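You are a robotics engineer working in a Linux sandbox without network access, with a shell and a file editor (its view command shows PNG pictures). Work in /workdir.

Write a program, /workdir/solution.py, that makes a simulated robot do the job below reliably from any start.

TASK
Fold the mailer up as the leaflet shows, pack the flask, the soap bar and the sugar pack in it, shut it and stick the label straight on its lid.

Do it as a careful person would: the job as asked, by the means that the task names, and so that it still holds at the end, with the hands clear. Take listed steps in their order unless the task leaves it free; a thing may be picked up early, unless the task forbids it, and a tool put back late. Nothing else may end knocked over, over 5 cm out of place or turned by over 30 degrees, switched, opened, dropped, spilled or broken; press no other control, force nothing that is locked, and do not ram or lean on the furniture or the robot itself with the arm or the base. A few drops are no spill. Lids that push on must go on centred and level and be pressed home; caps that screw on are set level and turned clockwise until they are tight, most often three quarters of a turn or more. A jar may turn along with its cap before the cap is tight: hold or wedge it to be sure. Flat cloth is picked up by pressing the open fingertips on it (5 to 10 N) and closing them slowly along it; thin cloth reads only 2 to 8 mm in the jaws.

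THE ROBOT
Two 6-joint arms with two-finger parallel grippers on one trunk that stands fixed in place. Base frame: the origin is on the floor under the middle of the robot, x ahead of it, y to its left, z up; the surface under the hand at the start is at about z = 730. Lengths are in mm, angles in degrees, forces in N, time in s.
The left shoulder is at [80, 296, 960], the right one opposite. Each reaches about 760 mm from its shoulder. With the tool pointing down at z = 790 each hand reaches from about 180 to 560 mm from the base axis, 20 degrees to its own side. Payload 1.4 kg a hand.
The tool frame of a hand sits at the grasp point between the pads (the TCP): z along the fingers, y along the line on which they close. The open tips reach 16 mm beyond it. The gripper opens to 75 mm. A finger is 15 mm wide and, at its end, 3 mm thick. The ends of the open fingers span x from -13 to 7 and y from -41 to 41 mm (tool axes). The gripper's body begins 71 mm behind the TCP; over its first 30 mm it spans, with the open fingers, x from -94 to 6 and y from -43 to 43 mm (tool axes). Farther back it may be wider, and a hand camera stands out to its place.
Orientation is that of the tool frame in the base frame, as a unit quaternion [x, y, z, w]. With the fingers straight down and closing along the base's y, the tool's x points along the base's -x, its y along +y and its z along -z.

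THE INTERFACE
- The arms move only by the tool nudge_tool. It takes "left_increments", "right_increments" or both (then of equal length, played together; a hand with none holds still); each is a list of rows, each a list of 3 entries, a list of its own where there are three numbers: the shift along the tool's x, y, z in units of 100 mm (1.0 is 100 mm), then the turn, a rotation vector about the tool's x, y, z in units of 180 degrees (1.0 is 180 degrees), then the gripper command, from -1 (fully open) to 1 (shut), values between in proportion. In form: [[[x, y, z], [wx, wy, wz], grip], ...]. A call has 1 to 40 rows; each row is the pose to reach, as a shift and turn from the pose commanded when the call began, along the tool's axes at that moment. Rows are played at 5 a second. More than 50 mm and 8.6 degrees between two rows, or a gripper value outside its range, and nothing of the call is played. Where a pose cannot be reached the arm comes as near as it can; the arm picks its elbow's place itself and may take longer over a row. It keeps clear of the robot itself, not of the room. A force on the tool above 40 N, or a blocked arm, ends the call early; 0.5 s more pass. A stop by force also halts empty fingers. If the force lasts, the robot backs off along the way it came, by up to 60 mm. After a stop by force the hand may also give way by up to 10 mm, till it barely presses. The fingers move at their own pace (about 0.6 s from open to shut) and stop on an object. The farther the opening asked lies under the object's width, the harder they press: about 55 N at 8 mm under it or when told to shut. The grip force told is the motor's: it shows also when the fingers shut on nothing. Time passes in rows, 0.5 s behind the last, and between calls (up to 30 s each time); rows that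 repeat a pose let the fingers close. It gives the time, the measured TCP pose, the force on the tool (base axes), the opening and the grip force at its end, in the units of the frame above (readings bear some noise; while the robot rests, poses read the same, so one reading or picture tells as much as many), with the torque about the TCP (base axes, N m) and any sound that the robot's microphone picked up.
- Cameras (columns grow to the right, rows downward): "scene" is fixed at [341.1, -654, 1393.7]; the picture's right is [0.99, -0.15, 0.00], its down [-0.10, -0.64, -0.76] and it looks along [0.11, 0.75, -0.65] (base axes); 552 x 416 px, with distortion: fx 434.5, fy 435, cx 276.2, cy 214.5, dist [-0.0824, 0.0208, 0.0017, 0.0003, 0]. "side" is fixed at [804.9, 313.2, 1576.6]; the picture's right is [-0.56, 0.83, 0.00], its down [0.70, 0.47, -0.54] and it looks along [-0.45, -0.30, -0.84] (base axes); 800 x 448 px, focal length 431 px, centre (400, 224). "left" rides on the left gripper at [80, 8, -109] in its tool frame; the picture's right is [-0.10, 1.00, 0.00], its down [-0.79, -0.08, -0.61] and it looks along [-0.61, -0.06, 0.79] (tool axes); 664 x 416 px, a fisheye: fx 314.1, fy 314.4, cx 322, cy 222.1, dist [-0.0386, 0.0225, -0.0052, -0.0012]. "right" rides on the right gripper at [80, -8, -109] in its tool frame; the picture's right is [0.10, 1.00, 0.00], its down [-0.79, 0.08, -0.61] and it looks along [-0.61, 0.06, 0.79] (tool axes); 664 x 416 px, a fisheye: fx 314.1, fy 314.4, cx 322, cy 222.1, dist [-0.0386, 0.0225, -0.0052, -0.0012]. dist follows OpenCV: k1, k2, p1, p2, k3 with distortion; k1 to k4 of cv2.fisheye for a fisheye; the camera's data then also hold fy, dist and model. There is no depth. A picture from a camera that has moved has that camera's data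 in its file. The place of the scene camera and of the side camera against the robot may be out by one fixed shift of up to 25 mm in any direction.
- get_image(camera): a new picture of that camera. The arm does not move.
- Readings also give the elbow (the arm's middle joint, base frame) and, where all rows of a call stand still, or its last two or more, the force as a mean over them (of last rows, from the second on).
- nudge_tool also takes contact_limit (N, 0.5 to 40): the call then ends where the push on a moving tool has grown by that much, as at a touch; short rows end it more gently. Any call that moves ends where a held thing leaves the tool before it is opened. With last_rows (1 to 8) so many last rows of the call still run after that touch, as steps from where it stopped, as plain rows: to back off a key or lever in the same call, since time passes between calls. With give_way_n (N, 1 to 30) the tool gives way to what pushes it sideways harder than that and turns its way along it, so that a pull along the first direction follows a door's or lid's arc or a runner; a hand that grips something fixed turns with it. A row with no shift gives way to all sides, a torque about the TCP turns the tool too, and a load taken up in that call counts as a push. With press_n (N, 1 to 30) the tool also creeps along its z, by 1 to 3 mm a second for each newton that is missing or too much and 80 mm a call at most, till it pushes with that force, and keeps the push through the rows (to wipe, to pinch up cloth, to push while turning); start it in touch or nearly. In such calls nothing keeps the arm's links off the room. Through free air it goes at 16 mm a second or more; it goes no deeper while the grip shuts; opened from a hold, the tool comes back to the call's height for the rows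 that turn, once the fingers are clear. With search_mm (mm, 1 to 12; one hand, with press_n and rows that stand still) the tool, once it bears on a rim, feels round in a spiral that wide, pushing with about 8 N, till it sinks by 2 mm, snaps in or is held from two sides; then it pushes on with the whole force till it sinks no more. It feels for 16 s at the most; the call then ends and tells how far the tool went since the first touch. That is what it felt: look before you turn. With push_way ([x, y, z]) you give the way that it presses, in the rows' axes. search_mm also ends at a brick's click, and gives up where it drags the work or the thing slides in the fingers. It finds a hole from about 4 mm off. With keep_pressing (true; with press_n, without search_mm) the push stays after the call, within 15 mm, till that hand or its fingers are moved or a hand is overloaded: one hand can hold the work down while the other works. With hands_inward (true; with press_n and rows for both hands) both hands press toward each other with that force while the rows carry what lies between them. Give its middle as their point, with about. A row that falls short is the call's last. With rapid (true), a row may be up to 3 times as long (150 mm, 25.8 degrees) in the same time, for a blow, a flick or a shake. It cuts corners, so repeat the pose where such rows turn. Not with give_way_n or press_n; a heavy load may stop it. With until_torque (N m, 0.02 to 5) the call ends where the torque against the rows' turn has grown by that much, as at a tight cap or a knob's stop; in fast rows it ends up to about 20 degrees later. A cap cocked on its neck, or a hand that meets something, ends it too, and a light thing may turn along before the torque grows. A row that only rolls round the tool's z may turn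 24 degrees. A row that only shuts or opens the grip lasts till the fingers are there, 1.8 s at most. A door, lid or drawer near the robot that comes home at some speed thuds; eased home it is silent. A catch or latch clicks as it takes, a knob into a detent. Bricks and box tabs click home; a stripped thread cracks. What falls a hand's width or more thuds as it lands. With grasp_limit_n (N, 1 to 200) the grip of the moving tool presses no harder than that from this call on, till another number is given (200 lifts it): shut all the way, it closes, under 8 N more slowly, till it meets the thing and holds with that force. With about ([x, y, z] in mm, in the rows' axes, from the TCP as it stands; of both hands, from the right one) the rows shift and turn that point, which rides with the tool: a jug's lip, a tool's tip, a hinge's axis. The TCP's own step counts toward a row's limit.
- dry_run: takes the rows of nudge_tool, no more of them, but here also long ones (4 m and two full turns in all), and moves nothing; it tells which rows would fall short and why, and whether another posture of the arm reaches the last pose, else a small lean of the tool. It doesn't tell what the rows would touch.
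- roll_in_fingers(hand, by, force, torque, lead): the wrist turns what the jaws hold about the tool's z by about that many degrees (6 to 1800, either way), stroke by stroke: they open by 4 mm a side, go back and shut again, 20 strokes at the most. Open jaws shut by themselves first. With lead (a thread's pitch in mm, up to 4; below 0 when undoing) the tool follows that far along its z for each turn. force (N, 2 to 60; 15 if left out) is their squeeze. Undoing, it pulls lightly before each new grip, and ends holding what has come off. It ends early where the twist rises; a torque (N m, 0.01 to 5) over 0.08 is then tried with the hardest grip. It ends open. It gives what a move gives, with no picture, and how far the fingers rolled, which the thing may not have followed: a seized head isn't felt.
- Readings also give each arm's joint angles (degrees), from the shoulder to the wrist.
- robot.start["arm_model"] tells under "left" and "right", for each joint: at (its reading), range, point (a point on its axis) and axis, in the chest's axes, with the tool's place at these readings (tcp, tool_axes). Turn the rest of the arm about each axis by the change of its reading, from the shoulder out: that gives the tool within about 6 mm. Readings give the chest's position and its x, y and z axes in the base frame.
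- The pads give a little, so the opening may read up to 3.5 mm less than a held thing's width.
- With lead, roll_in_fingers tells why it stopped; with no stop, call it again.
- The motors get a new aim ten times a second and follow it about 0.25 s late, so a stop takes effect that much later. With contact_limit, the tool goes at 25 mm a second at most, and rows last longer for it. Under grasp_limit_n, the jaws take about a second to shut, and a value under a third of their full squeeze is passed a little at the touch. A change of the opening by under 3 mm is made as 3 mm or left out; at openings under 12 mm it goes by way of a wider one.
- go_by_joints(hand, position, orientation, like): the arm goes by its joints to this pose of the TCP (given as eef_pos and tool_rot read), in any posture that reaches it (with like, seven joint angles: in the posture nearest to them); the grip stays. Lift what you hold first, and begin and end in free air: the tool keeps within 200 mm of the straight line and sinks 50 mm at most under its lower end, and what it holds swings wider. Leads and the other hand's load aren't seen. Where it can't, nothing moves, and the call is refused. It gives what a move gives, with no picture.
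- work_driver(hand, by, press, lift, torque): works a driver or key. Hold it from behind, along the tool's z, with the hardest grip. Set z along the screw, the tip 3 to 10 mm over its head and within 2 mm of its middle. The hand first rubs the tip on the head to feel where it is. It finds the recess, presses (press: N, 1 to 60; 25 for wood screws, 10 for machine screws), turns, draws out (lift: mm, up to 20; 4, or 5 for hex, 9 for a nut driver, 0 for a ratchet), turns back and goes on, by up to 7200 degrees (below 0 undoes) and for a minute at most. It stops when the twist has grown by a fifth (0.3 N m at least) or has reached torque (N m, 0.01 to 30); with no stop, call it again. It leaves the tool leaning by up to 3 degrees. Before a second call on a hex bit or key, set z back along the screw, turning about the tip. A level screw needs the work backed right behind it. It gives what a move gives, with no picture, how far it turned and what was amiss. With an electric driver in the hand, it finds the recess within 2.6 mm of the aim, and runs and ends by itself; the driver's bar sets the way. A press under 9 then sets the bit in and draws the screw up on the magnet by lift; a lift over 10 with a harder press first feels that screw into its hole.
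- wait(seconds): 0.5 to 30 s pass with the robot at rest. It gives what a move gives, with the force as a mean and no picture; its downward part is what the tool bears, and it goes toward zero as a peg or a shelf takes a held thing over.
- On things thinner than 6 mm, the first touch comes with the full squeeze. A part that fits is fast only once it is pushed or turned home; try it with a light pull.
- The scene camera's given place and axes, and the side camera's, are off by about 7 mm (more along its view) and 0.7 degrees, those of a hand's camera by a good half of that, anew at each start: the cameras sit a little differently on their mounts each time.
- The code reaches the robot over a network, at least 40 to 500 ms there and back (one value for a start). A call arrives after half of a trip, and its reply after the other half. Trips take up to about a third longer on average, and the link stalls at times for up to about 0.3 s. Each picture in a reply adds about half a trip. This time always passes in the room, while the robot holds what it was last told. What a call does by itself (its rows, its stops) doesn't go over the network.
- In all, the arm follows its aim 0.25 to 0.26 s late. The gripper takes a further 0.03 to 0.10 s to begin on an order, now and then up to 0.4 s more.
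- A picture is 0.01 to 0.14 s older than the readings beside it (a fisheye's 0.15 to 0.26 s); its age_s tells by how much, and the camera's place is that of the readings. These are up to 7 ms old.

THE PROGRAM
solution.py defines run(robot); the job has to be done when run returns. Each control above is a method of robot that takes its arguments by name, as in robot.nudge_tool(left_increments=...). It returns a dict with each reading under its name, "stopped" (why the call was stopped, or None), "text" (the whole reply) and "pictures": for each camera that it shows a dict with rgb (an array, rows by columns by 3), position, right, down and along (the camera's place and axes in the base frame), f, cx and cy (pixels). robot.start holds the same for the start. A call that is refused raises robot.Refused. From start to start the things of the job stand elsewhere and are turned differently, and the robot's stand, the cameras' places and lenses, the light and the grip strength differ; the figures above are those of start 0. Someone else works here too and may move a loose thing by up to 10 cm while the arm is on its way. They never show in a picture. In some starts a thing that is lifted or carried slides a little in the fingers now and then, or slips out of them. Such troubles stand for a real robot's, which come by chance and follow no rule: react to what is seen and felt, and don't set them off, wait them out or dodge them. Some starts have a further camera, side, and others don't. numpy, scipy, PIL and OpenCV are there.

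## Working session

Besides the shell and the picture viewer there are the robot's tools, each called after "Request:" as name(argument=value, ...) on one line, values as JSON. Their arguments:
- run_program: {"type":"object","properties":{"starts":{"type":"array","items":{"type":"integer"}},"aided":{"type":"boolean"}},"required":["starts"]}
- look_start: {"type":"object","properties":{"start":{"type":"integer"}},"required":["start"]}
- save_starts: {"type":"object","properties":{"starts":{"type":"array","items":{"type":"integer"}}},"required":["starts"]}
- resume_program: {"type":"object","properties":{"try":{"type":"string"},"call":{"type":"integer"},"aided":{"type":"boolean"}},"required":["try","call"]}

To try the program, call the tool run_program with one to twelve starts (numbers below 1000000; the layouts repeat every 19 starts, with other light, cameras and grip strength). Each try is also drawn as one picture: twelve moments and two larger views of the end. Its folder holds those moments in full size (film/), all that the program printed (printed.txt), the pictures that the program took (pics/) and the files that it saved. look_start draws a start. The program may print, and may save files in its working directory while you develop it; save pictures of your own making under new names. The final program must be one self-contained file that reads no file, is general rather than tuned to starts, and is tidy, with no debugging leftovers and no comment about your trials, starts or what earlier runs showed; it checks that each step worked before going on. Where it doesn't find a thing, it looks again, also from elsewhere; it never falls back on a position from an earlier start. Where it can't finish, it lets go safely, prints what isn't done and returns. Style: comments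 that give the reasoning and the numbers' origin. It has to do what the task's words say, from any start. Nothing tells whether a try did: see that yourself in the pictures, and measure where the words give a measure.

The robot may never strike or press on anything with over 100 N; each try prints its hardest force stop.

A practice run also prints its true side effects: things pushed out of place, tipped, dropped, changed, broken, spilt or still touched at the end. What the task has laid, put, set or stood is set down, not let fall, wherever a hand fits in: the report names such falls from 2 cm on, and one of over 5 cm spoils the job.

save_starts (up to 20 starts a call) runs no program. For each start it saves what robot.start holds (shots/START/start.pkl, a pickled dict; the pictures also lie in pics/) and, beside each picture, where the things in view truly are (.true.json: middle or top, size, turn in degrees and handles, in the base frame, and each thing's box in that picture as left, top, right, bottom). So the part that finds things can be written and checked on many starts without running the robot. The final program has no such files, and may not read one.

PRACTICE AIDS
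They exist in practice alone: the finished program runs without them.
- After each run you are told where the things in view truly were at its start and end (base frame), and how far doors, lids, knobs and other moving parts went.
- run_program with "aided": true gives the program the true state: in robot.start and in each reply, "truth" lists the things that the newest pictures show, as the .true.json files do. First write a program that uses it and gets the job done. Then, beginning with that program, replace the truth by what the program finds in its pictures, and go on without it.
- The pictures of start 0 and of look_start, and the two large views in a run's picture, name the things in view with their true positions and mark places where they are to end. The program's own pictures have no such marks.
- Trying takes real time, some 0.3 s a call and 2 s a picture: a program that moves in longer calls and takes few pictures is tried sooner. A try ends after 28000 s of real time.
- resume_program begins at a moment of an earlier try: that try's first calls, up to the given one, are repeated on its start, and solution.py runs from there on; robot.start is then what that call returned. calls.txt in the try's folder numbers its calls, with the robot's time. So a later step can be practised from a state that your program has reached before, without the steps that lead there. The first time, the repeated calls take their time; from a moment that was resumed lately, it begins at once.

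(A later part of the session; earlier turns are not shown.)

```bash
cd /workdir && cat src/bot.py
```

```text
# ---------------------------------------------------------------- moving

UP = np.array([0, 0, 1.0])
PRESS = -12.5 * UP      # N; with the card's friction of 0.35 it holds the blank against the creases' 3 N
LEVERS = (8, 8, 7, 5, 4, 2.5)       # about how far the hand moves (mm) for a degree of each joint


class Stopped(Failure):
    """The robot ended a move early."""


def other(hand):
    return HANDS[hand == 'left']


def near(A, B, length, angle):
    return bool(np.all(np.less(gap(A, B), (length, angle))))


def span(a, b):
    """About how far the hand moves between two sets of joint angles."""
    return np.abs((b - a) * LEVERS).max()


def route(arm, start, end, free):
    """Stops in joint space with free legs between them: straight, or over the top, or else
    where two trees of random steps meet that grow from both ends."""
    def moved(q, shift, turn=(0, 0, 0)):
        return arm.solve(pose(shift) @ arm.true_pose(q, 0) @ twist([0, 0, 0, *turn]))

    over = [[moved(q, by * UP) for q in ends] for by in (40, 90, 150) for ends in ([start], [end], [start, end])]
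    for ways in [[]] + over:
        stops = [start, *ways, end]
        if all(arm.leeway(q) > 0 for q in ways) and all(map(free, stops, stops[1:])):
            return stops
    chance, trees = np.random.default_rng(0), ([[start]], [[end]])
    for k in range(1200):
        mine, theirs = trees[k % 2], trees[1 - k % 2]
        path = mine[chance.integers(len(mine))]
        q = moved(path[-1], chance.normal(25 * UP, 50), chance.normal(0, 12, 3))
        if arm.leeway(q) > 0 and free(path[-1], q):
            mine.append(path + [q])
            rest = min(theirs, key=lambda one: span(one[-1], q))
            if free(q, rest[-1]):
                return (mine[-1] + rest[::-1])[::-1 if k % 2 else 1]
    raise Failure(f'the {arm.hand} hand finds no free way')


class Bot:
    """Moves the hands along true poses, making up for the arms' errors, softness and friction."""
    to_beat = -np.inf       # while options are compared, a rating under this need not be worked out in full

    def __init__(self, robot):
        self.robot = robot
        self.arms = {hand: Arm(robot.start, hand) for hand in HANDS}
        self.tracker = Tracker(self.arms)
        self.things = {}            # name: Block
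        self.gains = {}             # each camera's white balance
        self.clicks = 0             # heard so far; each of the four tabs clicks home
        self.read(robot.start)

    def read(self, reply):
        self.reply = reply
        self.clicks += str(reply.get('heard')).count('click')
        for arm in self.arms.values():
            arm.take_reading(reply)

    def check(self, condition, trouble):
        if not condition:
            raise Failure(trouble)

    def anchor(self, hand):
        """Rows count from the robot's last command, which is not known at the start or after a stop.
        A move by the joints, to where the hand already is, sets it."""
        arm = self.arms[hand]
        arm.goal, T = arm.q, arm.read_pose(arm.q)
        with contextlib.suppress(self.robot.Refused):       # too close to the robot's body; it is made up for later
            self.robot.go_by_joints(hand=hand, position=T[:3, 3].tolist(), like=np.insert(arm.goal, 2, 0).tolist(),
                                    orientation=Rotation.from_matrix(T[:3, :3]).as_quat().tolist())
            arm.told, arm.push, arm.adrift = arm.goal, np.zeros(6), False
        self.read(self.robot.wait(seconds=0.5))

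    def picture(self, name, data=None):
        picture = Picture(name, data or self.robot.get_image(camera=name)['pictures'][name])
        if name in HANDS:
            picture.q, picture.way = self.arms[name].q, self.arms[name].way
        picture.T = self.tracker.camera(picture)[0]
        picture.colour = picture.rgb * self.gains.get(name, np.float32(1))
        picture.covered = np.zeros(picture.rgb.shape[:2], np.uint8)
        for arm in self.arms.values():
            draw_arm(picture.covered, picture, arm)
        return picture

    def glance(self, *names, moved=0, changed=None, spread=8, otherwise=None):
        """Take pictures and bring the mailer's state up to date. Returns how many edge points fit.
        Changed gives the angles at which creases should now stand, otherwise those at which a failure would leave them."""
        pictures = [self.picture(name) for name in names]
        self.tracker.loosen(moved, changed or {}, spread)
        return self.tracker.update(pictures, changed or (), otherwise)

    def look(self, *names, moved=2, **creases):
        """As glance; where the mailer is not as expected, all cameras search for it."""
        self.check(self.glance(*names, moved=moved, **creases) or self.glance('scene', *HANDS, moved=20, **creases),
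                   'the mailer cannot be made out')

    def send(self, hand, table, **options):
        """Play rows of commanded joint angles and opening, split where they pass the robot's 50 mm and 8.6 degrees."""
        arm = self.arms[hand]
        table = np.vstack([[*arm.told, arm.opening], table])
        poses = [arm.read_pose(row[:6]) for row in table]
        parts = [int(np.divide(gap(A, B), (45, 7.5)).max()) + 1 for A, B in zip(poses, poses[1:])]
        at = np.concatenate([i + np.arange(1, n + 1) / n for i, n in enumerate(parts)])
        table = np.array([np.interp([0, *at], np.arange(len(table)), column) for column in table.T]).T
        poses = [arm.read_pose(row[:6]) for row in table[:41]]
        steps = [untwist(inv(poses[0]) @ T) for T in poses]
        rows = [[(step[:3] / 100).tolist(), (step[3:] / 180).tolist(), 1 - row[6] / 37.5] for step, row in zip(steps, table)][1:]
        self.read(self.robot.nudge_tool(**{hand + '_increments': rows}, **options))
        stopped = self.reply['stopped'] or ''
        short = re.search(r'out of reach.*?row (\d+).*?short by ([\d.]+) mm', self.reply['text'])
        number = re.search(r'row (\d+)', stopped) or short
        done = int(number[1]) if number else len(rows)
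        arm.told, arm.opening = table[done, :6], float(table[done, 6])
        if stopped:
            idle = self.arms[other(hand)]
            kept = [*idle.told, idle.opening]
            for one in (arm, idle):
                one.told, one.adrift = one.q, True      # the robot now holds the poses that it has got to
            # Card that slides along the pads also counts as a thing that has left the tool.
            if len(arm.load) or 'left the tool' not in stopped:
                arm.goal, arm.push, idle.push = arm.q, np.zeros(6), np.zeros(6)
                raise Stopped(f'the {hand} hand was {stopped.split(";")[0]}')
            if idle.push.any():
                self.send(idle.hand, [kept])
            done -= 1
        elif short:
            # The robot has kept its command off its own body. That may cut a corner or weaken a push; more is a failure.
            share = min(float(short[2]) / (gap(*poses[done - 1:done + 1])[0] + 0.1), 1)
            arm.told, arm.adrift = arm.told + share * (table[done - 1, :6] - arm.told), True
            # The rest of this row, and its repeats, would fall short as well.
            done = np.searchsorted(at, np.ceil(at[done - 1])) + 1
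            if not (arm.push.any() or near(arm.read_pose(arm.told), arm.read_pose(table[done, :6]), 35, 20)):
                arm.goal = arm.q
                raise Stopped(f'the {hand} hand would meet the robot itself')
            while done + 1 < len(table) and np.allclose(table[done], table[done + 1]):
                done += 1
        if done + 1 < len(table):
            self.send(hand, table[done + 1:], **options)

    def follow(self, hand, joints, openings, push=None, point=TIP, hold=2, **options):
        """Run through these joint angles, each command ahead by the joint's friction lag. The joints are
        springs, so a push (N, at this point of the tool) is made by commanding them further still."""
        arm = self.arms[hand]
        commands, reached = [], arm.q
        for k, q in enumerate(joints):
            way = np.clip((q - reached) / 0.15, -1, 1)
            reached = np.where(np.abs(way) == 1, q, reached)
            share = min((k + 1) / min(len(joints), 4), 1)
            wanted = np.zeros(6) if push is None else arm.give(q, np.asarray(push, float), point)
            command = q + way * np.where(way > 0, arm.lag[1], arm.lag[0]) + (1 - share) * arm.push + share * wanted
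            commands.append(np.clip(command, arm.range[:, 0] + 0.5, arm.range[:, 1] - 0.5))
        arm.goal, arm.push = joints[-1], wanted
        table = np.c_[commands, np.clip(openings, 0, 75)]
        self.send(hand, np.vstack([table] + [table[-1:]] * hold), **options)

    def here(self, hand):
        return self.arms[hand].true_pose(self.arms[hand].goal, 0)

    def go(self, hand, *path, opening=None, speed=20, **options):
        """Lead the hand through these poses in straight lines; speed is in mm per row (5 rows a second).
        The opening is one value, set at once, or a list with a value for each pose."""
        arm = self.arms[hand]
        path = [self.here(hand), *path]
        opening = arm.opening if opening is None else opening
        stops = [opening] * len(path) if np.isscalar(opening) else [arm.opening, *opening]
        joints, openings = [], []
        for A, B, a, b in zip(path, path[1:], stops, stops[1:]):
            length, angle = gap(A, B)
            count = int(max(length / speed, abs(b - a) / speed, angle / min(5, speed / 2))) + 1
            if len(path) == 2 and (arm.push.any() or options.get('push') is not None):
                count = max(count, 4)
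            for t in np.arange(1, count + 1) / count:
                joints.append(arm.solve(between(A, B, t)))
                openings.append(a + t * (b - a))
        worst = min(joints, key=arm.leeway)
        if arm.leeway(worst) < -2:
            raise Failure(f'the {hand} hand cannot reach that far (joints {worst.round()})')
        self.follow(hand, joints, openings, **options)

    def creep(self, hand, T, back):
        """Come to a pose in two equal legs from `back` away; the first shows how far each joint trails here."""
        arm = self.arms[hand]
        self.go(hand, pose(back) @ T, hold=0)
        before = arm.goal
        self.go(hand, pose(np.divide(back, 2)) @ T, speed=6)
        for j in np.flatnonzero(np.abs(arm.goal - before) > 0.4):
            forward = arm.goal[j] > before[j]
            arm.lag[int(forward), j] = np.clip((arm.told[j] - arm.q[j]) * (1 if forward else -1), 0.2, 2)
        self.go(hand, T, speed=6)

    # ------------------------------------------------------------ keeping clear

    def posture(self, hand, T=None, opening=None, tip=None):
        """An arm's balls, as commanded and as they truly are: now, or with its hand at T and, if a tip
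        is given, pressing down with it."""
        arm = self.arms[hand]
        if T is None:
            return balls(arm, arm.told, arm.opening), placed(arm, arm.goal, arm.opening)[1]
        q = arm.solve(T, 1)
        read, true = placed(arm, q, opening, T)
        return read if tip is None else balls(arm, q + arm.give(q, PRESS, tip), opening), true

    def spare(self, body, beside=None, card=None, touching=False, but=()):
        """The room (mm) that an arm has beyond what it needs: from the robot itself, the table, the things
        on it, the other arm (beside) and the card (a k-d tree). Touching lets the fingers off the last and the table."""
        read, true = body
        free = true[2 * len(ROUGH_FINGER):] if touching else true
        hand = read[:, 3] <= 30
        room = [(one[:, ::2] - STAND).max(1) - one[:, 3] - guard for one, guard in ((read, GUARDS[0]), (true[hand], 0))]
        room += [distance(read[hand], read[-UPPER_ARM:]) - GUARDS[2], free[:, 2] - free[:, 3] - TABLE - 8]
        room += [thing.distance(true[:, :3]) - true[:, 3] - 8 for name, thing in self.things.items() if name not in but]
        if beside is not None:
            room += [distance(read, beside[0]) - GUARDS[1], distance(true, beside[1]) - 15]
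        if card is not None:
            room.append(card.query(free[:, :3], distance_upper_bound=120)[0] - free[:, 3] - (4 if touching else 12))
        return min(np.min(r) for r in room)

    def card(self, angles=None, M=None):
        return cKDTree(card_points(self.tracker.M if M is None else M, {**self.tracker.angles, **(angles or {})}))

    def clearance(self, M):
        """How far the card would be from feeder and leaflet, with the mailer at this pose."""
        points = card_points(M, self.tracker.angles)
        return min([np.inf] + [thing.distance(points).min() for name, thing in self.things.items() if name not in ITEMS])

    def rate(self, hand, keys, beside=None, cards=None, but=()):
        """How well a hand fits these poses and openings: 1 with room to spare, below 0 not at all."""
        arm = self.arms[hand]
        worst = min(1, *[(arm.leeway(arm.solve(key[0], 0)) - 1.5) / 10 for key in keys])
        for key, card in zip(keys, cards or [None] * len(keys)):
            if worst > self.to_beat:
                worst = min(worst, self.spare(self.posture(hand, *key), beside, card, True, but) / 15)
        return worst

    def best(self, options, rating):
        """The first option that rates well, or else the best one; and its rating."""
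        outer, best, highest = self.to_beat, options[0], -np.inf
        for option in options:
            self.to_beat = highest
            score = rating(*option)
            if score > highest:
                best, highest = option, score
            if highest > 0.7:
                break
        self.to_beat = outer
        return best, highest

    def choose(self, options, rating, what, least=-0.3):
        option, score = self.best(options, rating)
        self.check(score > least, f'no hand can get at {what}')
        return option

    def travel(self, hand, T, opening=None, speed=30):
        """Go to T through free air, by the joints, round whatever is in the way."""
        arm = self.arms[hand]
        if arm.adrift:
            self.anchor(hand)
        opening = arm.opening if opening is None else opening
        start, end = arm.goal, arm.solve(T)
        if arm.leeway(end) < -2:
            raise Failure(f'the {hand} hand cannot reach that far (joints {end.round()})')
        beside, card, wide = self.posture(other(hand)), self.card(), max(opening, arm.opening)

        def spare(q):
            return self.spare(placed(arm, q, wide), beside, card)

        def steps(a, b, size):
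            return np.linspace(a, b, int(span(a, b) / size) + 2)[1:]

        def free(a, b):
            # Where the hand starts or ends close to something, the way must lead straight off it.
            return all(spare(q) > min(0, *[room + 0.2 * span(q, at) for at, room in ends]) - 2 for q in steps(a, b, 15))

        ends = [(q, spare(q)) for q in (start, end)]
        stops = route(arm, start, end, free)
        joints = np.vstack([steps(a, b, speed) for a, b in zip(stops, stops[1:])])
        self.follow(hand, list(joints), [opening] * len(joints))

    def approach(self, hand, place, opening=None):
        """Travel to the pose that place() gives and have a look; once more if the mailer has moved meanwhile."""
        for _ in range(3):
            T = place()
            self.travel(hand, T, opening)
            self.look(hand)
            if gap(T, place())[0] < 15:
                return
        raise Failure('the mailer does not keep still')

    def park(self, hand):
        T = pose([310, 380 if hand == 'left' else -380, 970], DOWN)
        if gap(T, self.arms[hand].true_pose())[0] > 30:
            self.travel(hand, T)

    # ------------------------------------------------------------ getting one's bearings

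    # Poses of the left hand (the right one's mirror them) from which it looks at the blank: x, y from the blank,
    # height, and bearing, pitch and lean. They work each joint through the range in which it is used later.
    VIEWS = ((330, 60, 210, 180, 0, 0), (450, 220, 150, 90, 25, 0), (330, 130, 140, 180, 10, 40), (340, 60, 130, 100, 25, 30),
             (400, 40, 130, 220, -10, 0), (330, 90, 130, 180, 20, -20), (420, 200, 140, 80, 0, -20))

    def find_mailer(self):
        """Find the blank, and measure each arm's errors on it."""
        for hand in HANDS:
            self.park(hand)
        score, M = max((find_blank(self.picture(name)) for name in ('scene', *HANDS)), key=lambda found: found[0])
        if score < 0.3:
            raise Failure('the flat mailer is not to be seen')
        self.tracker.put(M)
        self.first_look('scene')
        for hand, s in zip(HANDS, (1, -1)):
            good = 0
            for x, y, z, bearing, pitch, lean in self.VIEWS:
                T = pose([x, s * (y + np.clip(s * self.tracker.M[1, 3], 0, 120)), TABLE + z], upright(s * bearing, pitch, s * lean))
                if self.rate(hand, [(T, 75)]) > 0:
                    self.travel(hand, T, 75)
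                    good += bool(self.glance(hand) if good > 2 else self.first_look(hand))
            if good < 3:
                raise Failure(f'the {hand} camera does not make out the mailer')
            self.park(hand)

    def first_look(self, name):
        """A look from a camera whose place is so uncertain that the blank has to be searched for."""
        picture = self.picture(name)
        score, M = find_blank(picture)
        off = gap(M, self.tracker.M) if score else (np.inf, 0)
        if off[0] < 120 and off[1] < 15:
            picture.T = self.tracker.M @ inv(M) @ picture.T
            self.gains[name] = white_balance(picture, card_points(self.tracker.M, {}))
            picture.colour = picture.rgb * self.gains[name]
        return self.tracker.observe(picture)
```

```bash
cd /workdir && cat src/dev.py && cat tools/ovl.py && cat /tmp/it.py && cat src/find.py && grep -n "def at(" -A4 src/fold.py && grep -n "^TIP\|^ITEMS" src/*.py
```

```text
import pickle, json, time, base64, zlib, traceback
np.set_printoptions(precision=2, suppress=True, linewidth=200)
class Dev:
    """development wrapper: logs all calls"""
    def __init__(s, robot):
        Dev.it = s; s.r = robot; s.start = robot.start; s.Refused = robot.Refused; s.n = N0; s.txt = open('log.txt', 'w'); s.bot = None; s.strict = False; s.verbose = False
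        s.log = [('start', {}, robot.start, {})]; s.truth = {}; s.note(robot.start)
    def note(s, r):
        s.fresh = []
        for t in r.get('truth') or []:
            s.truth[t['name']] = t; s.fresh.append(t['name'])
        for n in list(s.fresh):
            w = 'mailer ' + n.split()[-2] + ' wall' if n.endswith(' ear') else None
            if w and w not in s.fresh and np.hypot(*s.truth[n]['axis'][:2]) < 0.5:
                a = s.truth[n]['axis']; y = np.radians(s.truth['mailer']['yaw']); out = np.array([-np.sin(y), np.cos(y)]) * (1 if 'back' in n else -1)
                s.truth[w] = dict(now=float(np.degrees(np.arctan2(abs(a[2]), np.sign(a[2]) * out @ a[:2])))); s.fresh.append(w)
    def say(s, *a):
        s.txt.write(' '.join(map(str, (f'[{s.n}]', *a))) + '\n'); s.txt.flush()
    def angles(s):
        m = s.truth.get('mailer', {})
        return f"M{m.get('centre')} {m.get('yaw')} t{m.get('tilt')} " + ' '.join(f"{''.join(w[0] for w in n.split()[1:])}={s.truth[n]['now']:.1f}" for n in sorted(s.fresh) if abs(s.truth[n].get('now', 0)) > 0.25)
    def __getattr__(s, name):
        f = getattr(s.r, name)
        def call(**kw):
            r = f(**kw); s.n += 1; s.note(r)
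            ex = {}
            if s.bot: ex = {h: dict(told=a.told.copy(), goal=a.goal.copy(), q=a.q.copy(), way=a.way.copy()) for h, a in s.bot.arms.items()}; ex['x'] = s.bot.tracker.x.copy()
            s.log.append((name, kw, r, ex))
            odd = [l for l in r['text'].split('\n') if l and not l.startswith(('time', 'left_', 'right_', 'chest', 'taken', 'stops so far')) and 'joints allow' not in l]
            if odd or r['stopped']: s.say('ODD', [o[:70] for o in odd])
            if s.strict and name != 'dry_run' and ('out of reach' in r['text'] or r['stopped'] and 'contact_limit' not in kw): raise RuntimeError('stop')
            if r.get('time', 0) > globals().get('CAP', 1e9): raise RuntimeError('time cap')
            return r
        return call
    def state(s):
        b = s.bot
        def plain(o):
            if type(o).__module__ == Bot.__module__ and not isinstance(o, (Dev, Picture)):
                return ('OBJ', type(o).__name__, {k: plain(v) for k, v in o.__dict__.items() if k not in ('robot', 'reply', 'bot') and not (isinstance(o, Tracker) and k == 'arms')})
            if isinstance(o, dict): return {k: plain(v) for k, v in o.items()}
            if isinstance(o, (Picture, Dev)): return None
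            return o
        return pickle.dumps((s.n, plain(b)))
    def mark(s, name):
        open(f'mark_{name}.pkl', 'wb').write(s.state()); s.say('MARK', name)
    def restore(s):
        def build(o):
            if isinstance(o, tuple) and len(o) == 3 and isinstance(o[0], str) and o[0] == 'OBJ':
                x = object.__new__(globals()[o[1]]); x.__dict__.update({k: build(v) for k, v in o[2].items()}); return x
            if isinstance(o, dict): return {k: build(v) for k, v in o.items()}
            return o
        b = build(pickle.loads(zlib.decompress(base64.b64decode(STATE)))[1]); b.tracker.arms = b.arms; b.robot = s; s.bot = b; b.reply = s.start
        return b
    def save(s):
        def small(r):
            if not r.get('pictures'): return r
            return {**r, 'pictures': {k: {**p, 'rgb': cv2.imencode('.jpg', np.uint8(p['rgb'])[..., ::-1], [cv2.IMWRITE_JPEG_QUALITY, 93, cv2.IMWRITE_JPEG_SAMPLING_FACTOR, cv2.IMWRITE_JPEG_SAMPLING_FACTOR_444])[1].tobytes()} for k, p in r['pictures'].items()}}
        L = [(n, kw, small(r), {k: v.astype(np.float64)[np.triu_indices(len(v))] if k == 'P' else v for k, v in ex.items()}) for n, kw, r, ex in s.log]
        for k in range(0, len(L), 300): pickle.dump(L[k:k + 300], open(f'log{k // 300}.pkl', 'wb'))

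def run(robot):
    d = Dev(robot)
    try:
        experiment(d)
    except Exception:
        t = [l[:150] for l in traceback.format_exc().split("\n") if l.strip(" ~^")]; d.say("\n".join(t[3:5] + t[-3:]))
    finally:
        d.save()
        if d.bot: d.mark('end')
"""overlay of the tracker's state (after the look) on the pictures of these calls"""
import sys; sys.path.insert(0,'/workdir/tools')
from lib import *
run=sys.argv[1]; want=[int(x) for x in sys.argv[2:]]; ims=[]; S=states(run)
for n,b,p,ex,T in looks(run):
    if n in want:
        k=n+1
        while k in S and S[k][3]=='get_image' and k<n+2: k+=1
        tr=b.tracker; tr.adopt(S[min(k,max(S))][1]['x'].copy(),tr.P); p.T=tr.camera(p)[0]
        print(n,p.name,{k:(round(tr.angles[k]),round(v)) for k,v in ex['true'].items() if abs(tr.angles[k]-v)>3})
        ims.append(small(cv2.resize(overlay(p,tr,not os.environ.get('RAW')),(664,416)),float(os.environ.get('K',0.8))))
save(sheet(ims,2))
import sys; sys.path.insert(0,'/workdir/tools')
from fast import *
def f(run):
    R=Run(run); s=run
    for n,l in lines(run,r'DONE (13|14|15|17) '):
        T=R.TT[n-R.n0]; M=tpose(T['mailer'])
        s+=' | '+' '.join(f"{p[0]:.0f},{p[1]:.0f}/{(wrap(T[k]['yaw']-T['mailer']['yaw']))%180-90:.0f}" for k in ITEMS if k in T for p in [apply(inv(M),np.array(T[k]['centre']))] if abs(p[0])<100)
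    return s+f"  wings {R.ang(n,'right wing','left wing')}"
for n in sys.argv[1:]: each(f,n)


# ---------------------------------------------------------------- finding things

def plane(T, xs, ys):
    """A grid of base-frame points in the xy plane of pose T; its rows follow x, its columns y."""
    x, y = np.meshgrid(xs, ys, indexing='ij')
    return apply(T, np.stack([x, y, 0 * x], -1))


def find_blank(picture):
    """The flat blank's pose, and the share of it that is seen there: its outline is laid over
    the picture's warm colours, at every place and turn."""
    xs, ys, own = np.arange(-250, 1150, 6), np.arange(-800, 800, 6), np.arange(-330, 331, 6)
    colours, seen = picture.sample(plane(pose([0, 0, TABLE + CARD]), xs, ys), cv2.blur(picture.rgb, (3, 3)))
    red, green, blue = np.moveaxis(colours + 4.0, -1, 0)
    warmth = np.log(red / blue)
    card = (warmth > 0.25) & (warmth < 0.85) & (green > 1.1 * blue) & (red > green)
    votes = (seen * (green > 45) * np.where(card, 1, -1)).astype(np.float32)        # the dark arms have no vote
    best = 0, None
    for turn in range(-180, 180, 3):
        grid = plane(pose(R=rot('z', -turn)), own, own)
        shape = np.any([inside(panel.outline, grid) for panel in PANELS.values()], 0).astype(np.float32)
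        template = 2 * shape - cv2.dilate(shape, np.ones((9, 9)))
        scores = cv2.matchTemplate(votes, template, cv2.TM_CCORR) / np.abs(template).sum()
        i, j = np.unravel_index(scores.argmax(), scores.shape)
        if scores[i, j] > best[0]:
            best = scores[i, j], pose([xs[i] - own[0], ys[j] - own[0], TABLE], rot('z', turn))
    return best


# What things look like from above, print reading along x: rectangles (x from, x to, y from, y to; mm),
# their colours after white balance, and how far their sides go down.
WOOD, PAPER = (112, 120, 116), (215, 215, 210)
LOOKS = {
    'flask': (((-46.5, 33, -22, 22), (195, 195, 175), 16), ((-37, 24, 0, 16.5), (105, 155, 110), 0), ((33, 46.5, -8, 8), (55, 135, 70), 16)),
    'soap bar': (((-37, 37, -23, 23), (215, 160, 180), 20), ((-37, 37, 0, 23), (205, 105, 140), 0)),
    'sugar pack': (((-35, 35, -24, 24), (205, 135, 45), 20), ((-35, 35, 0, 24), (170, 100, 60), 0)),
    'label': (((-60, 60, 2, 118), (62, 64, 72), 75), ((-42.5, 42.5, -23, 23), PAPER, 0), ((11, 36, -15, 3), (140, 140, 137), 0)),
}
# The room that they take, from the middle of their tops; the label's takes in its feeder.
BOUNDS = {'flask': ((-46.5, -22, -20), (46.5, 22, 0)), 'soap bar': ((-37, -23, -20), (37, 23, 0)),
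          'sugar pack': ((-35, -24, -20), (35, 24, 0)), 'label': ((-60, -23, -75), (60, 118, 0))}
ITEMS = ('soap bar', 'sugar pack', 'flask')
LEAFLET_FOOT = (((-240, 240, -30, 0), WOOD, 0), ((-210, 210, 0, 30), PAPER, 0))


def tones(colour, ground):
    """Two hues and the brightness, against the ground's. They level off, so that glare and shade change little."""
    red, green, blue = np.moveaxis(np.log((colour + 15.0) / np.add(ground, 15)), -1, 0)
    return np.float32(np.stack([np.tanh(4 * (red - green)), np.tanh(2.5 * (blue - green)), 0.7 * np.tanh(1.5 * green)], -1))


def paint(looks, slope, step, ground):
    """A thing as it shows in the plane of its top, seen along rays of this slope (x and y by z). Also gives the first pixel's place."""
    patches = [(np.add(rect, np.repeat(slope * depth * t, 2)), 0.7 * np.array(colour)) for t in np.linspace(1, 0.2, 5)
               for rect, colour, depth in looks if depth] + [look[:2] for look in looks]
    rects = np.array([rect for rect, _ in patches])
    xs, ys = [np.arange(rects[:, k].min() - 10, rects[:, k + 1].max() + 10, step) for k in (0, 2)]
    drawing = np.full((len(xs), len(ys), 3), ground, float)
    for (a, b, c, d), colour in patches:
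        share = np.outer(*[np.clip(np.minimum(v - low, high - v) / step + 0.5, 0, 1) for v, low, high in ((xs, a, b), (ys, c, d))])
        drawing += share[..., None] * (colour - drawing)
    return drawing, np.array([xs[0], ys[0], 0])


def match(picture, looks, T, reach, step, turns, ground=WOOD):
    """Lay a thing's looks over the picture, in the plane of pose T: up to `reach` from T and at these turns.
    Returns the best correlation and the pose that gives it."""
    eye = apply(inv(T), picture.T[:3, 3])
    slope = eye / max(eye[2] + looks[0][2], np.hypot(*eye[:2]) / 1.5)
    drawing, corner = paint(looks, np.zeros(2), step, ground)
    half = int((reach + np.linalg.norm(corner[:2] + step * np.array(drawing.shape[:2])) + looks[0][2] * np.hypot(*slope[:2])) / step)
    span = np.arange(-half, half + 1) * step
    grid = plane(T, span, span)
    colours, seen = picture.sample(grid, cv2.blur(picture.colour, (3, 3)))
    colours[~seen | (picture.sample(grid, picture.covered)[0] > 0)] = ground
    view, best = tones(cv2.GaussianBlur(colours, None, 1.5 / step), ground), (0, T)
    for turn in turns:
        drawing, corner = paint(looks, (slope @ rot('z', turn))[:2], step, ground)
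        template = tones(cv2.GaussianBlur(drawing, None, 1.5 / step), ground)
        turned = cv2.warpAffine(view, cv2.getRotationMatrix2D((half, half), -turn, 1), view.shape[:2], borderMode=cv2.BORDER_REPLICATE)
        contrast = cv2.matchTemplate(turned, template, cv2.TM_CCOEFF) / np.sum((template - template.mean((0, 1))) ** 2)
        scores = cv2.matchTemplate(turned, template, cv2.TM_CCOEFF_NORMED) * np.clip(contrast / 0.6, 0, 1)
        xs, ys = span[:scores.shape[0]] - corner[0], span[:scores.shape[1]] - corner[1]
        i, j = np.unravel_index(np.argmax(scores - (np.hypot(xs[:, None], ys) > reach)), scores.shape)
        if scores[i, j] > best[0]:
            best = scores[i, j], T @ pose(R=rot('z', turn)) @ pose([xs[i], ys[j], 0])
    return best


def find(picture, looks, T, reach, ground=WOOD):
    """As match, at all turns, from coarse to fine."""
    every = np.arange(0.0, 360, 10)
    for stage in ((reach, 4, every), (25, 3, every), (8, 1.5, np.arange(-9, 9.1, 1.5)), (3, 1, np.arange(-2, 2.1, 0.5))):
        score, T = match(picture, looks, T, *stage, ground)
    return score, T


def square_up(picture, T):
    """Refine the label's pose by its four edges: there the blue falls off, whatever it lies on."""
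    x, y, nx, ny = np.array([(x, 23 * s, 0, s) for x in range(-36, 37, 6) for s in (1, -1)]
                            + [(42.5 * s, y, s, 0) for y in range(-18, 19, 6) for s in (1, -1)]).T[..., None]
    offsets = np.arange(-4, 6, 0.25)
    for _ in range(2):
        lines = np.stack(np.broadcast_arrays(x + nx * offsets, y + ny * offsets, 0), -1)
        blue = picture.sample(apply(T, lines), picture.colour)[0][..., 2]
        found = offsets[gaussian_filter1d(blue, 3, axis=1, order=1).argmin(1)]
        effects = np.c_[nx, ny, np.radians(x * ny - y * nx), np.ones(len(x))]       # of shift, turn and size
        fit = least_squares(lambda v: effects @ v - found, np.zeros(4), loss='soft_l1', f_scale=0.3).x
        T = T @ pose([*fit[:2], 0], rot('z', fit[2]))
    return T


def find_anywhere(pictures, name, middles):
    """Search each picture widely round these places, and take the find on which the pictures agree best:
    whatever else looks alike does not lie at the thing's height, and so seems to move between them."""
    finds = [match(picture, LOOKS[name], pose([*middle, TABLE - BOUNDS[name][0][2]]), 290, 5, np.arange(0.0, 360, 12))
             for picture in pictures for middle in middles]
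    places = [T for _, T in sorted(finds, key=lambda found: -found[0])[:6]]
    seen = [sorted((match(picture, LOOKS[name], T, 15, 2, np.arange(-9, 9.1, 3)) for picture in pictures), key=lambda found: -found[0])
            for T in places]
    return max(seen, key=lambda views: views[0][0] + (views[1][0] + views[2][0]) / 2)[0]
24:    def at(self, p, R, point=TIP):
25-        """The hand's pose with this point of the tool at p; p and R are in the mailer's frame."""
26-        return self.tracker.M @ pose(p, R) @ pose(-np.asarray(point, float))
27-
28-    def dwell(self):
src/base.py:15:TIP = np.array([0, 0, 16.0])           # between the fingers' ends, in the tool frame
src/find.py:44:ITEMS = ('soap bar', 'sugar pack', 'flask')
```

```bash
cd /workdir && cat tools/fast.py && sed -n '/^def looks/,/^def [a-km-z]/p' tools/lib.py && cat exp/all.py exp/common.py | head -90
```

```text
"""logs without decoding pictures; per-call records"""
import sys,re; sys.path.insert(0,'/workdir/tools')
import lib
from lib import *
from multiprocessing import Pool
@functools.lru_cache(2)
def rawlog(run): return sum([pickle.load(open(f,'rb')) for f in sorted(glob.glob(folder(run)+'/log?.pkl'))],[])
lib.log=rawlog
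def runs(n): return sorted([f"{n}:{d.split('start')[-1]}" for d in glob.glob(f'/workdir/runs/{int(n):03d}_start*')],key=lambda r:int(r.split(':')[1]))
def lines(run,pat): return [(int(re.match(r'\[(\d+)',l)[1]),l.strip()) for l in open(folder(run)+'/log.txt') if re.match(r'\[\d',l) and re.search(pat,l)]
class Run:
    def __init__(s,run): s.name=run; s.S=states(run); s.TT=truths(run); s.b=up(bot_from(run,'end')); s.n0=min(s.S)
    def ref(s,n):
        set_state(s.b,s.S[n][1]); s.G=s.b.tracker.M@inv(tpose(s.TT[n-s.n0]['mailer']))
    def hand(s,n): return 'left' if 'left_increments' in s.S[n][4] else 'right' if 'right_increments' in s.S[n][4] else None
    def pose(s,n,h):
        ang,ex,r,nm,kw=s.S[n]; a=s.b.arms[h]; set_state(s.b,ex); return inv(s.G@tpose(s.TT[n-s.n0]['mailer']))@a.true_pose(np.array(r[h+'_joint angles'])[a.USED],0)
    def tip(s,n,h,p=TIP): return apply(s.pose(n,h),p)
    def ang(s,n,*k): return [round(s.S[n][0].get(x,0)) for x in k]
    def width(s,n,h): return s.S[n][2][h+'_grip_width']
def each(f,n):
    with Pool(2) as p:
        for r in p.imap(f,runs(n) if not isinstance(n,list) else n):
            if r: print(r,flush=True)
def looks(run,need='P'):
    """(call, bot set to that moment, picture, extras, truth) for each picture of a run"""
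    L=log(run); b=up(bot_from(run,'end')); b.gains=getattr(b,'gains',None) or gains_of(run); TT=truths(run); w={}
    n0=int(open(folder(run)+'/solution.py').read().split('\nN0 = ')[-1].split('\n')[0])
    for i,(nm,kw,r,ex) in enumerate(L):
        for h in HANDS: w[h]=r.get(h+'_grip_width',w.get(h))
        if nm=='get_image' and need in ex:
            set_state(b,ex)
            for h in HANDS: b.arms[h].width=w[h]
            if 'P' in ex: b.tracker.P=ex['P'].copy(); b.tracker.x=ex['x0'].copy()
            yield n0+i,b,b.picture(kw['camera'],r['pictures'][kw['camera']]),ex,TT[i]
def overlay(p,tr,mask=True):
RESCUE = False
CAP = 3300
def experiment(d): whole(d)

TRUE = {'mailer front wall': 'front', 'mailer back wall': 'back', 'mailer lid': 'lid', 'mailer tuck flap': 'tuck'}
for _s in HANDS: TRUE.update({f'mailer {_s} {a}': f'{_s} {c}' for a, c in (('inner wall', 'inner'), ('outer wall', 'outer'), ('wall top', 'top'), ('front ear', 'front ear'), ('back ear', 'back ear'), ('lid wing', 'wing'))})
MOCK = globals().get('MOCK', False)
def now(d): return {TRUE[k]: v['now'] for k, v in d.truth.items() if k in TRUE}
def where(b, h, point=TIP): return apply(inv(b.tracker.M) @ b.arms[h].true_pose(), point).round(1)
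def tips(b, h): w = b.arms[h].width / 2; return f"{where(b, h, [0, -w, 16])}{where(b, h, [0, w, 16])} f{b.arms[h].squeeze}"
def aided_look(b, *names, moved=0, changed=None, spread=8, otherwise=None):
    d = b.robot; tr = b.tracker; ps = [b.picture(name) for name in names]
    tr.loosen(moved, changed or {}, spread)
    for k in range(len(names)): d.log[-1 - k][3].update(P=tr.P.astype(np.float64), x0=tr.x.copy(), changed=changed, moved=moved, spread=spread, otherwise=otherwise, true=now(d), fresh=list(d.fresh), names=names)
    if not MOCK and d.helped:
        for k, v in now(d).items(): tr.expect(tr.block['mailer'][6 + CREASES.index(k)], v, 0.3)
    n = [tr.update(ps, changed or (), otherwise)]
    wrong = ' '.join(f"{short(k)}{tr.angles[k]:.0f}/{v:.0f}" for k, v in now(d).items() if abs(tr.angles[k] - v) > 5)
    m = d.truth.get('mailer'); off = np.r_[tr.M[:2, 3] - m['centre'][:2], wrap(yaw(tr.M) - m['yaw'])] if m else np.zeros(3)
    jump = np.abs(off - getattr(d, 'off', 0)).max() > 3 if 'off' in d.__dict__ else True
    if not MOCK and (changed or d.verbose or not all(n) or jump or wrong != d.__dict__.get('wrong')):
        d.say('look', ''.join(x[0] for x in names), *n, f'off{off.round()}' if jump else '', *[f'{short(k)}~{v:.0f}' for k, v in list((changed or {}).items())[:4]], f'WRONG {wrong}' if wrong and wrong != d.__dict__.get('wrong') else '', d.angles())
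    if not MOCK and d.rescue:
        seen = {t['name'] for l in d.log[-len(names):] for t in l[2].get('truth') or []} | set(d.fresh)
        for k in seen & set(TRUE):
            v = d.truth[k]['now']
            if abs(tr.angles[TRUE[k]] - v) > 14: d.say('RESCUE', short(TRUE[k])); tr.expect(tr.block['mailer'][6 + CREASES.index(TRUE[k])], v, 2)
    d.wrong = wrong
    if jump: d.off = off
    return sum(n)
def short(k): return ''.join(w[0] for w in k.split()) if ' ' in k else k[:2]
def aid(helped=False):
    Dev.helped = helped; Dev.rescue = globals().get('RESCUE', False)
    find0 = find
    def found(picture, looks, T, reach, ground=WOOD):
        s, T = find0(picture, looks, T, reach, ground); d = Dev.it
        n = [k for k, v in LOOKS.items() if v[-1] == looks[-1]][0]; t = d.truth.get(n)
        if t and not MOCK: d.say('find', n[:4], f'{s:.2f}', np.r_[T[:2, 3] - t['centre'][:2] - d.off[:2], wrap(yaw(T) - t['yaw'])].round())
        return s, T
    globals()['find'] = found
    Bot.glance = aided_look
    choose, go = Folder.choose, Bot.go
    def chosen(b, options, rating, what, *a):
        o = choose(b, options, rating, what, *a); s = f"{what[4:]} {' '.join(str(x) if np.isscalar(x) else str(np.round(x[:2, -1] if np.ndim(x) == 2 else x, 1)) for x in o)}"
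        if what != 'a view' and s != b.robot.__dict__.get('chosen'): b.robot.say(s, round(rating(*o), 1))
        b.robot.chosen = s; return o
    site0 = Job.best_site
    def sited(b, *a):
        S = site0(b, *a); r = Rehearsal(b, np.inf); getattr(r, a[0])(S, *a[1:]); b.robot.say('site', *S[:2, 3].round().astype(int), round(yaw(S)), f'c{r.want:.1f}'); return S
    Job.best_site = sited
    def went(b, h, *a, **k):
        go(b, h, *a, **k); d = b.robot
        if d.verbose: d.say(h[0], tips(b, h), d.angles())
    Folder.choose, Bot.go = chosen, went
def whole(d, last=99, first=None):
    """the job from its start or from a saved state on"""
    aid(); b = d.bot = d.restore() if STATE else Job(d)
    globals()['print'] = d.say
    for k in range(getattr(b, 'stage', 0) if first is None else first, min(len(STAGES), last + 1)):
        t = time.process_time(); b.stage = k
        if not b.attempt(*STAGES[k]): d.say('GIVEN UP', k); break
        b.stage = k + 1; open(f'mark_{k}.pkl', 'wb').write(d.state())
        d.say('DONE', k, STAGES[k][1], f'{time.process_time() - t:.0f}s', *([f"{n[:4]}{np.r_[x.T[:2, 3] - (d.truth[n]['centre'][:2] + d.off[:2] if n in d.truth and n in LOOKS else 0), yaw(x.T) - (d.truth[n]['yaw'] if n in d.truth and n in LOOKS else 0)].round()}" for n, x in b.things.items()] if k == 1 and not MOCK else []))
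    else:
        if last > 50: b.withdraw()
    return b
```

```bash
cd /workdir && export OMP_NUM_THREADS=1 && cat > /tmp/inb.py <<'E'
import sys,re; sys.path.insert(0,'/workdir/tools')
from lib import *
from multiprocessing import Pool
def runs(n): return sorted([f"{n}:{d.split('start')[-1]}" for d in glob.glob(f'/workdir/runs/{int(n):03d}_start*')],key=lambda r:int(r.split(':')[1]))
def f(run):
    ns=[int(re.match(r'\[(\d+)',l)[1]) for l in open(folder(run)+'/log.txt') if 'DONE 15' in l]
    if not ns: return None,None
    for n,b,p,ex,T in looks(run,'x'):
        if n==ns[0]:
            s=run; M=tpose(T['mailer'])
            for name in ITEMS:
                mid=b.tracker.M@pose([0,0,CARD+20]); sc,F=find(p,LOOKS[name],mid,90,CARD_COLOUR)
                e=apply(inv(mid),F[:3,3]); t=apply(inv(M),np.array(T[name]['centre']))
                s+=f" | {sc:.2f} {e[0]:.0f},{e[1]:.0f} t {t[0]:.0f},{t[1]:.0f}"
            return s,small(p.rgb,0.6)
with Pool(2) as P: R=[r for r in P.map(f,runs(sys.argv[1])) if r[0]]
print('\n'.join(r[0] for r in R)); save(sheet([r[1] for r in R[:4]],2))
E
python3 /tmp/inb.py 98
```

```text
98:38 | 0.71 57,17 t 56,9 | 0.66 -56,19 t -56,13 | 0.66 2,14 t 0,11
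98:39 | 0.75 58,15 t 57,11 | 0.67 -55,17 t -55,12 | 0.68 1,10 t 1,9
98:42 | 0.73 54,13 t 54,11 | 0.65 -58,24 t -57,20 | 0.64 -1,9 t -1,9
98:47 | 0.70 57,15 t 57,12 | 0.69 -53,20 t -54,15 | 0.67 2,8 t 2,8
98:50 | 0.72 58,20 t 57,14 | 0.68 -55,18 t -54,12 | 0.70 3,11 t 3,10
98:54 | 0.76 56,17 t 56,14 | 0.67 -58,19 t -58,15 | 0.67 -1,9 t -2,7
98:67 | 0.71 57,16 t 57,14 | 0.68 -56,14 t -54,10 | 0.67 1,9 t 2,9
98:68 | 0.74 61,21 t 59,16 | 0.69 -53,19 t -52,13 | 0.67 4,9 t 4,4
98:71 | 0.70 59,20 t 58,16 | 0.66 -53,16 t -53,10 | 0.63 3,9 t 3,4
98:75 | 0.72 56,16 t 56,15 | 0.70 -55,13 t -53,11 | 0.67 1,9 t 1,10
98:82 | 0.71 57,12 t 56,10 | 0.66 -54,18 t -54,14 | 0.68 3,9 t 3,10
98:93 | 0.72 58,20 t 57,15 | 0.63 -58,27 t -58,21 | 0.72 1,13 t 1,11
```

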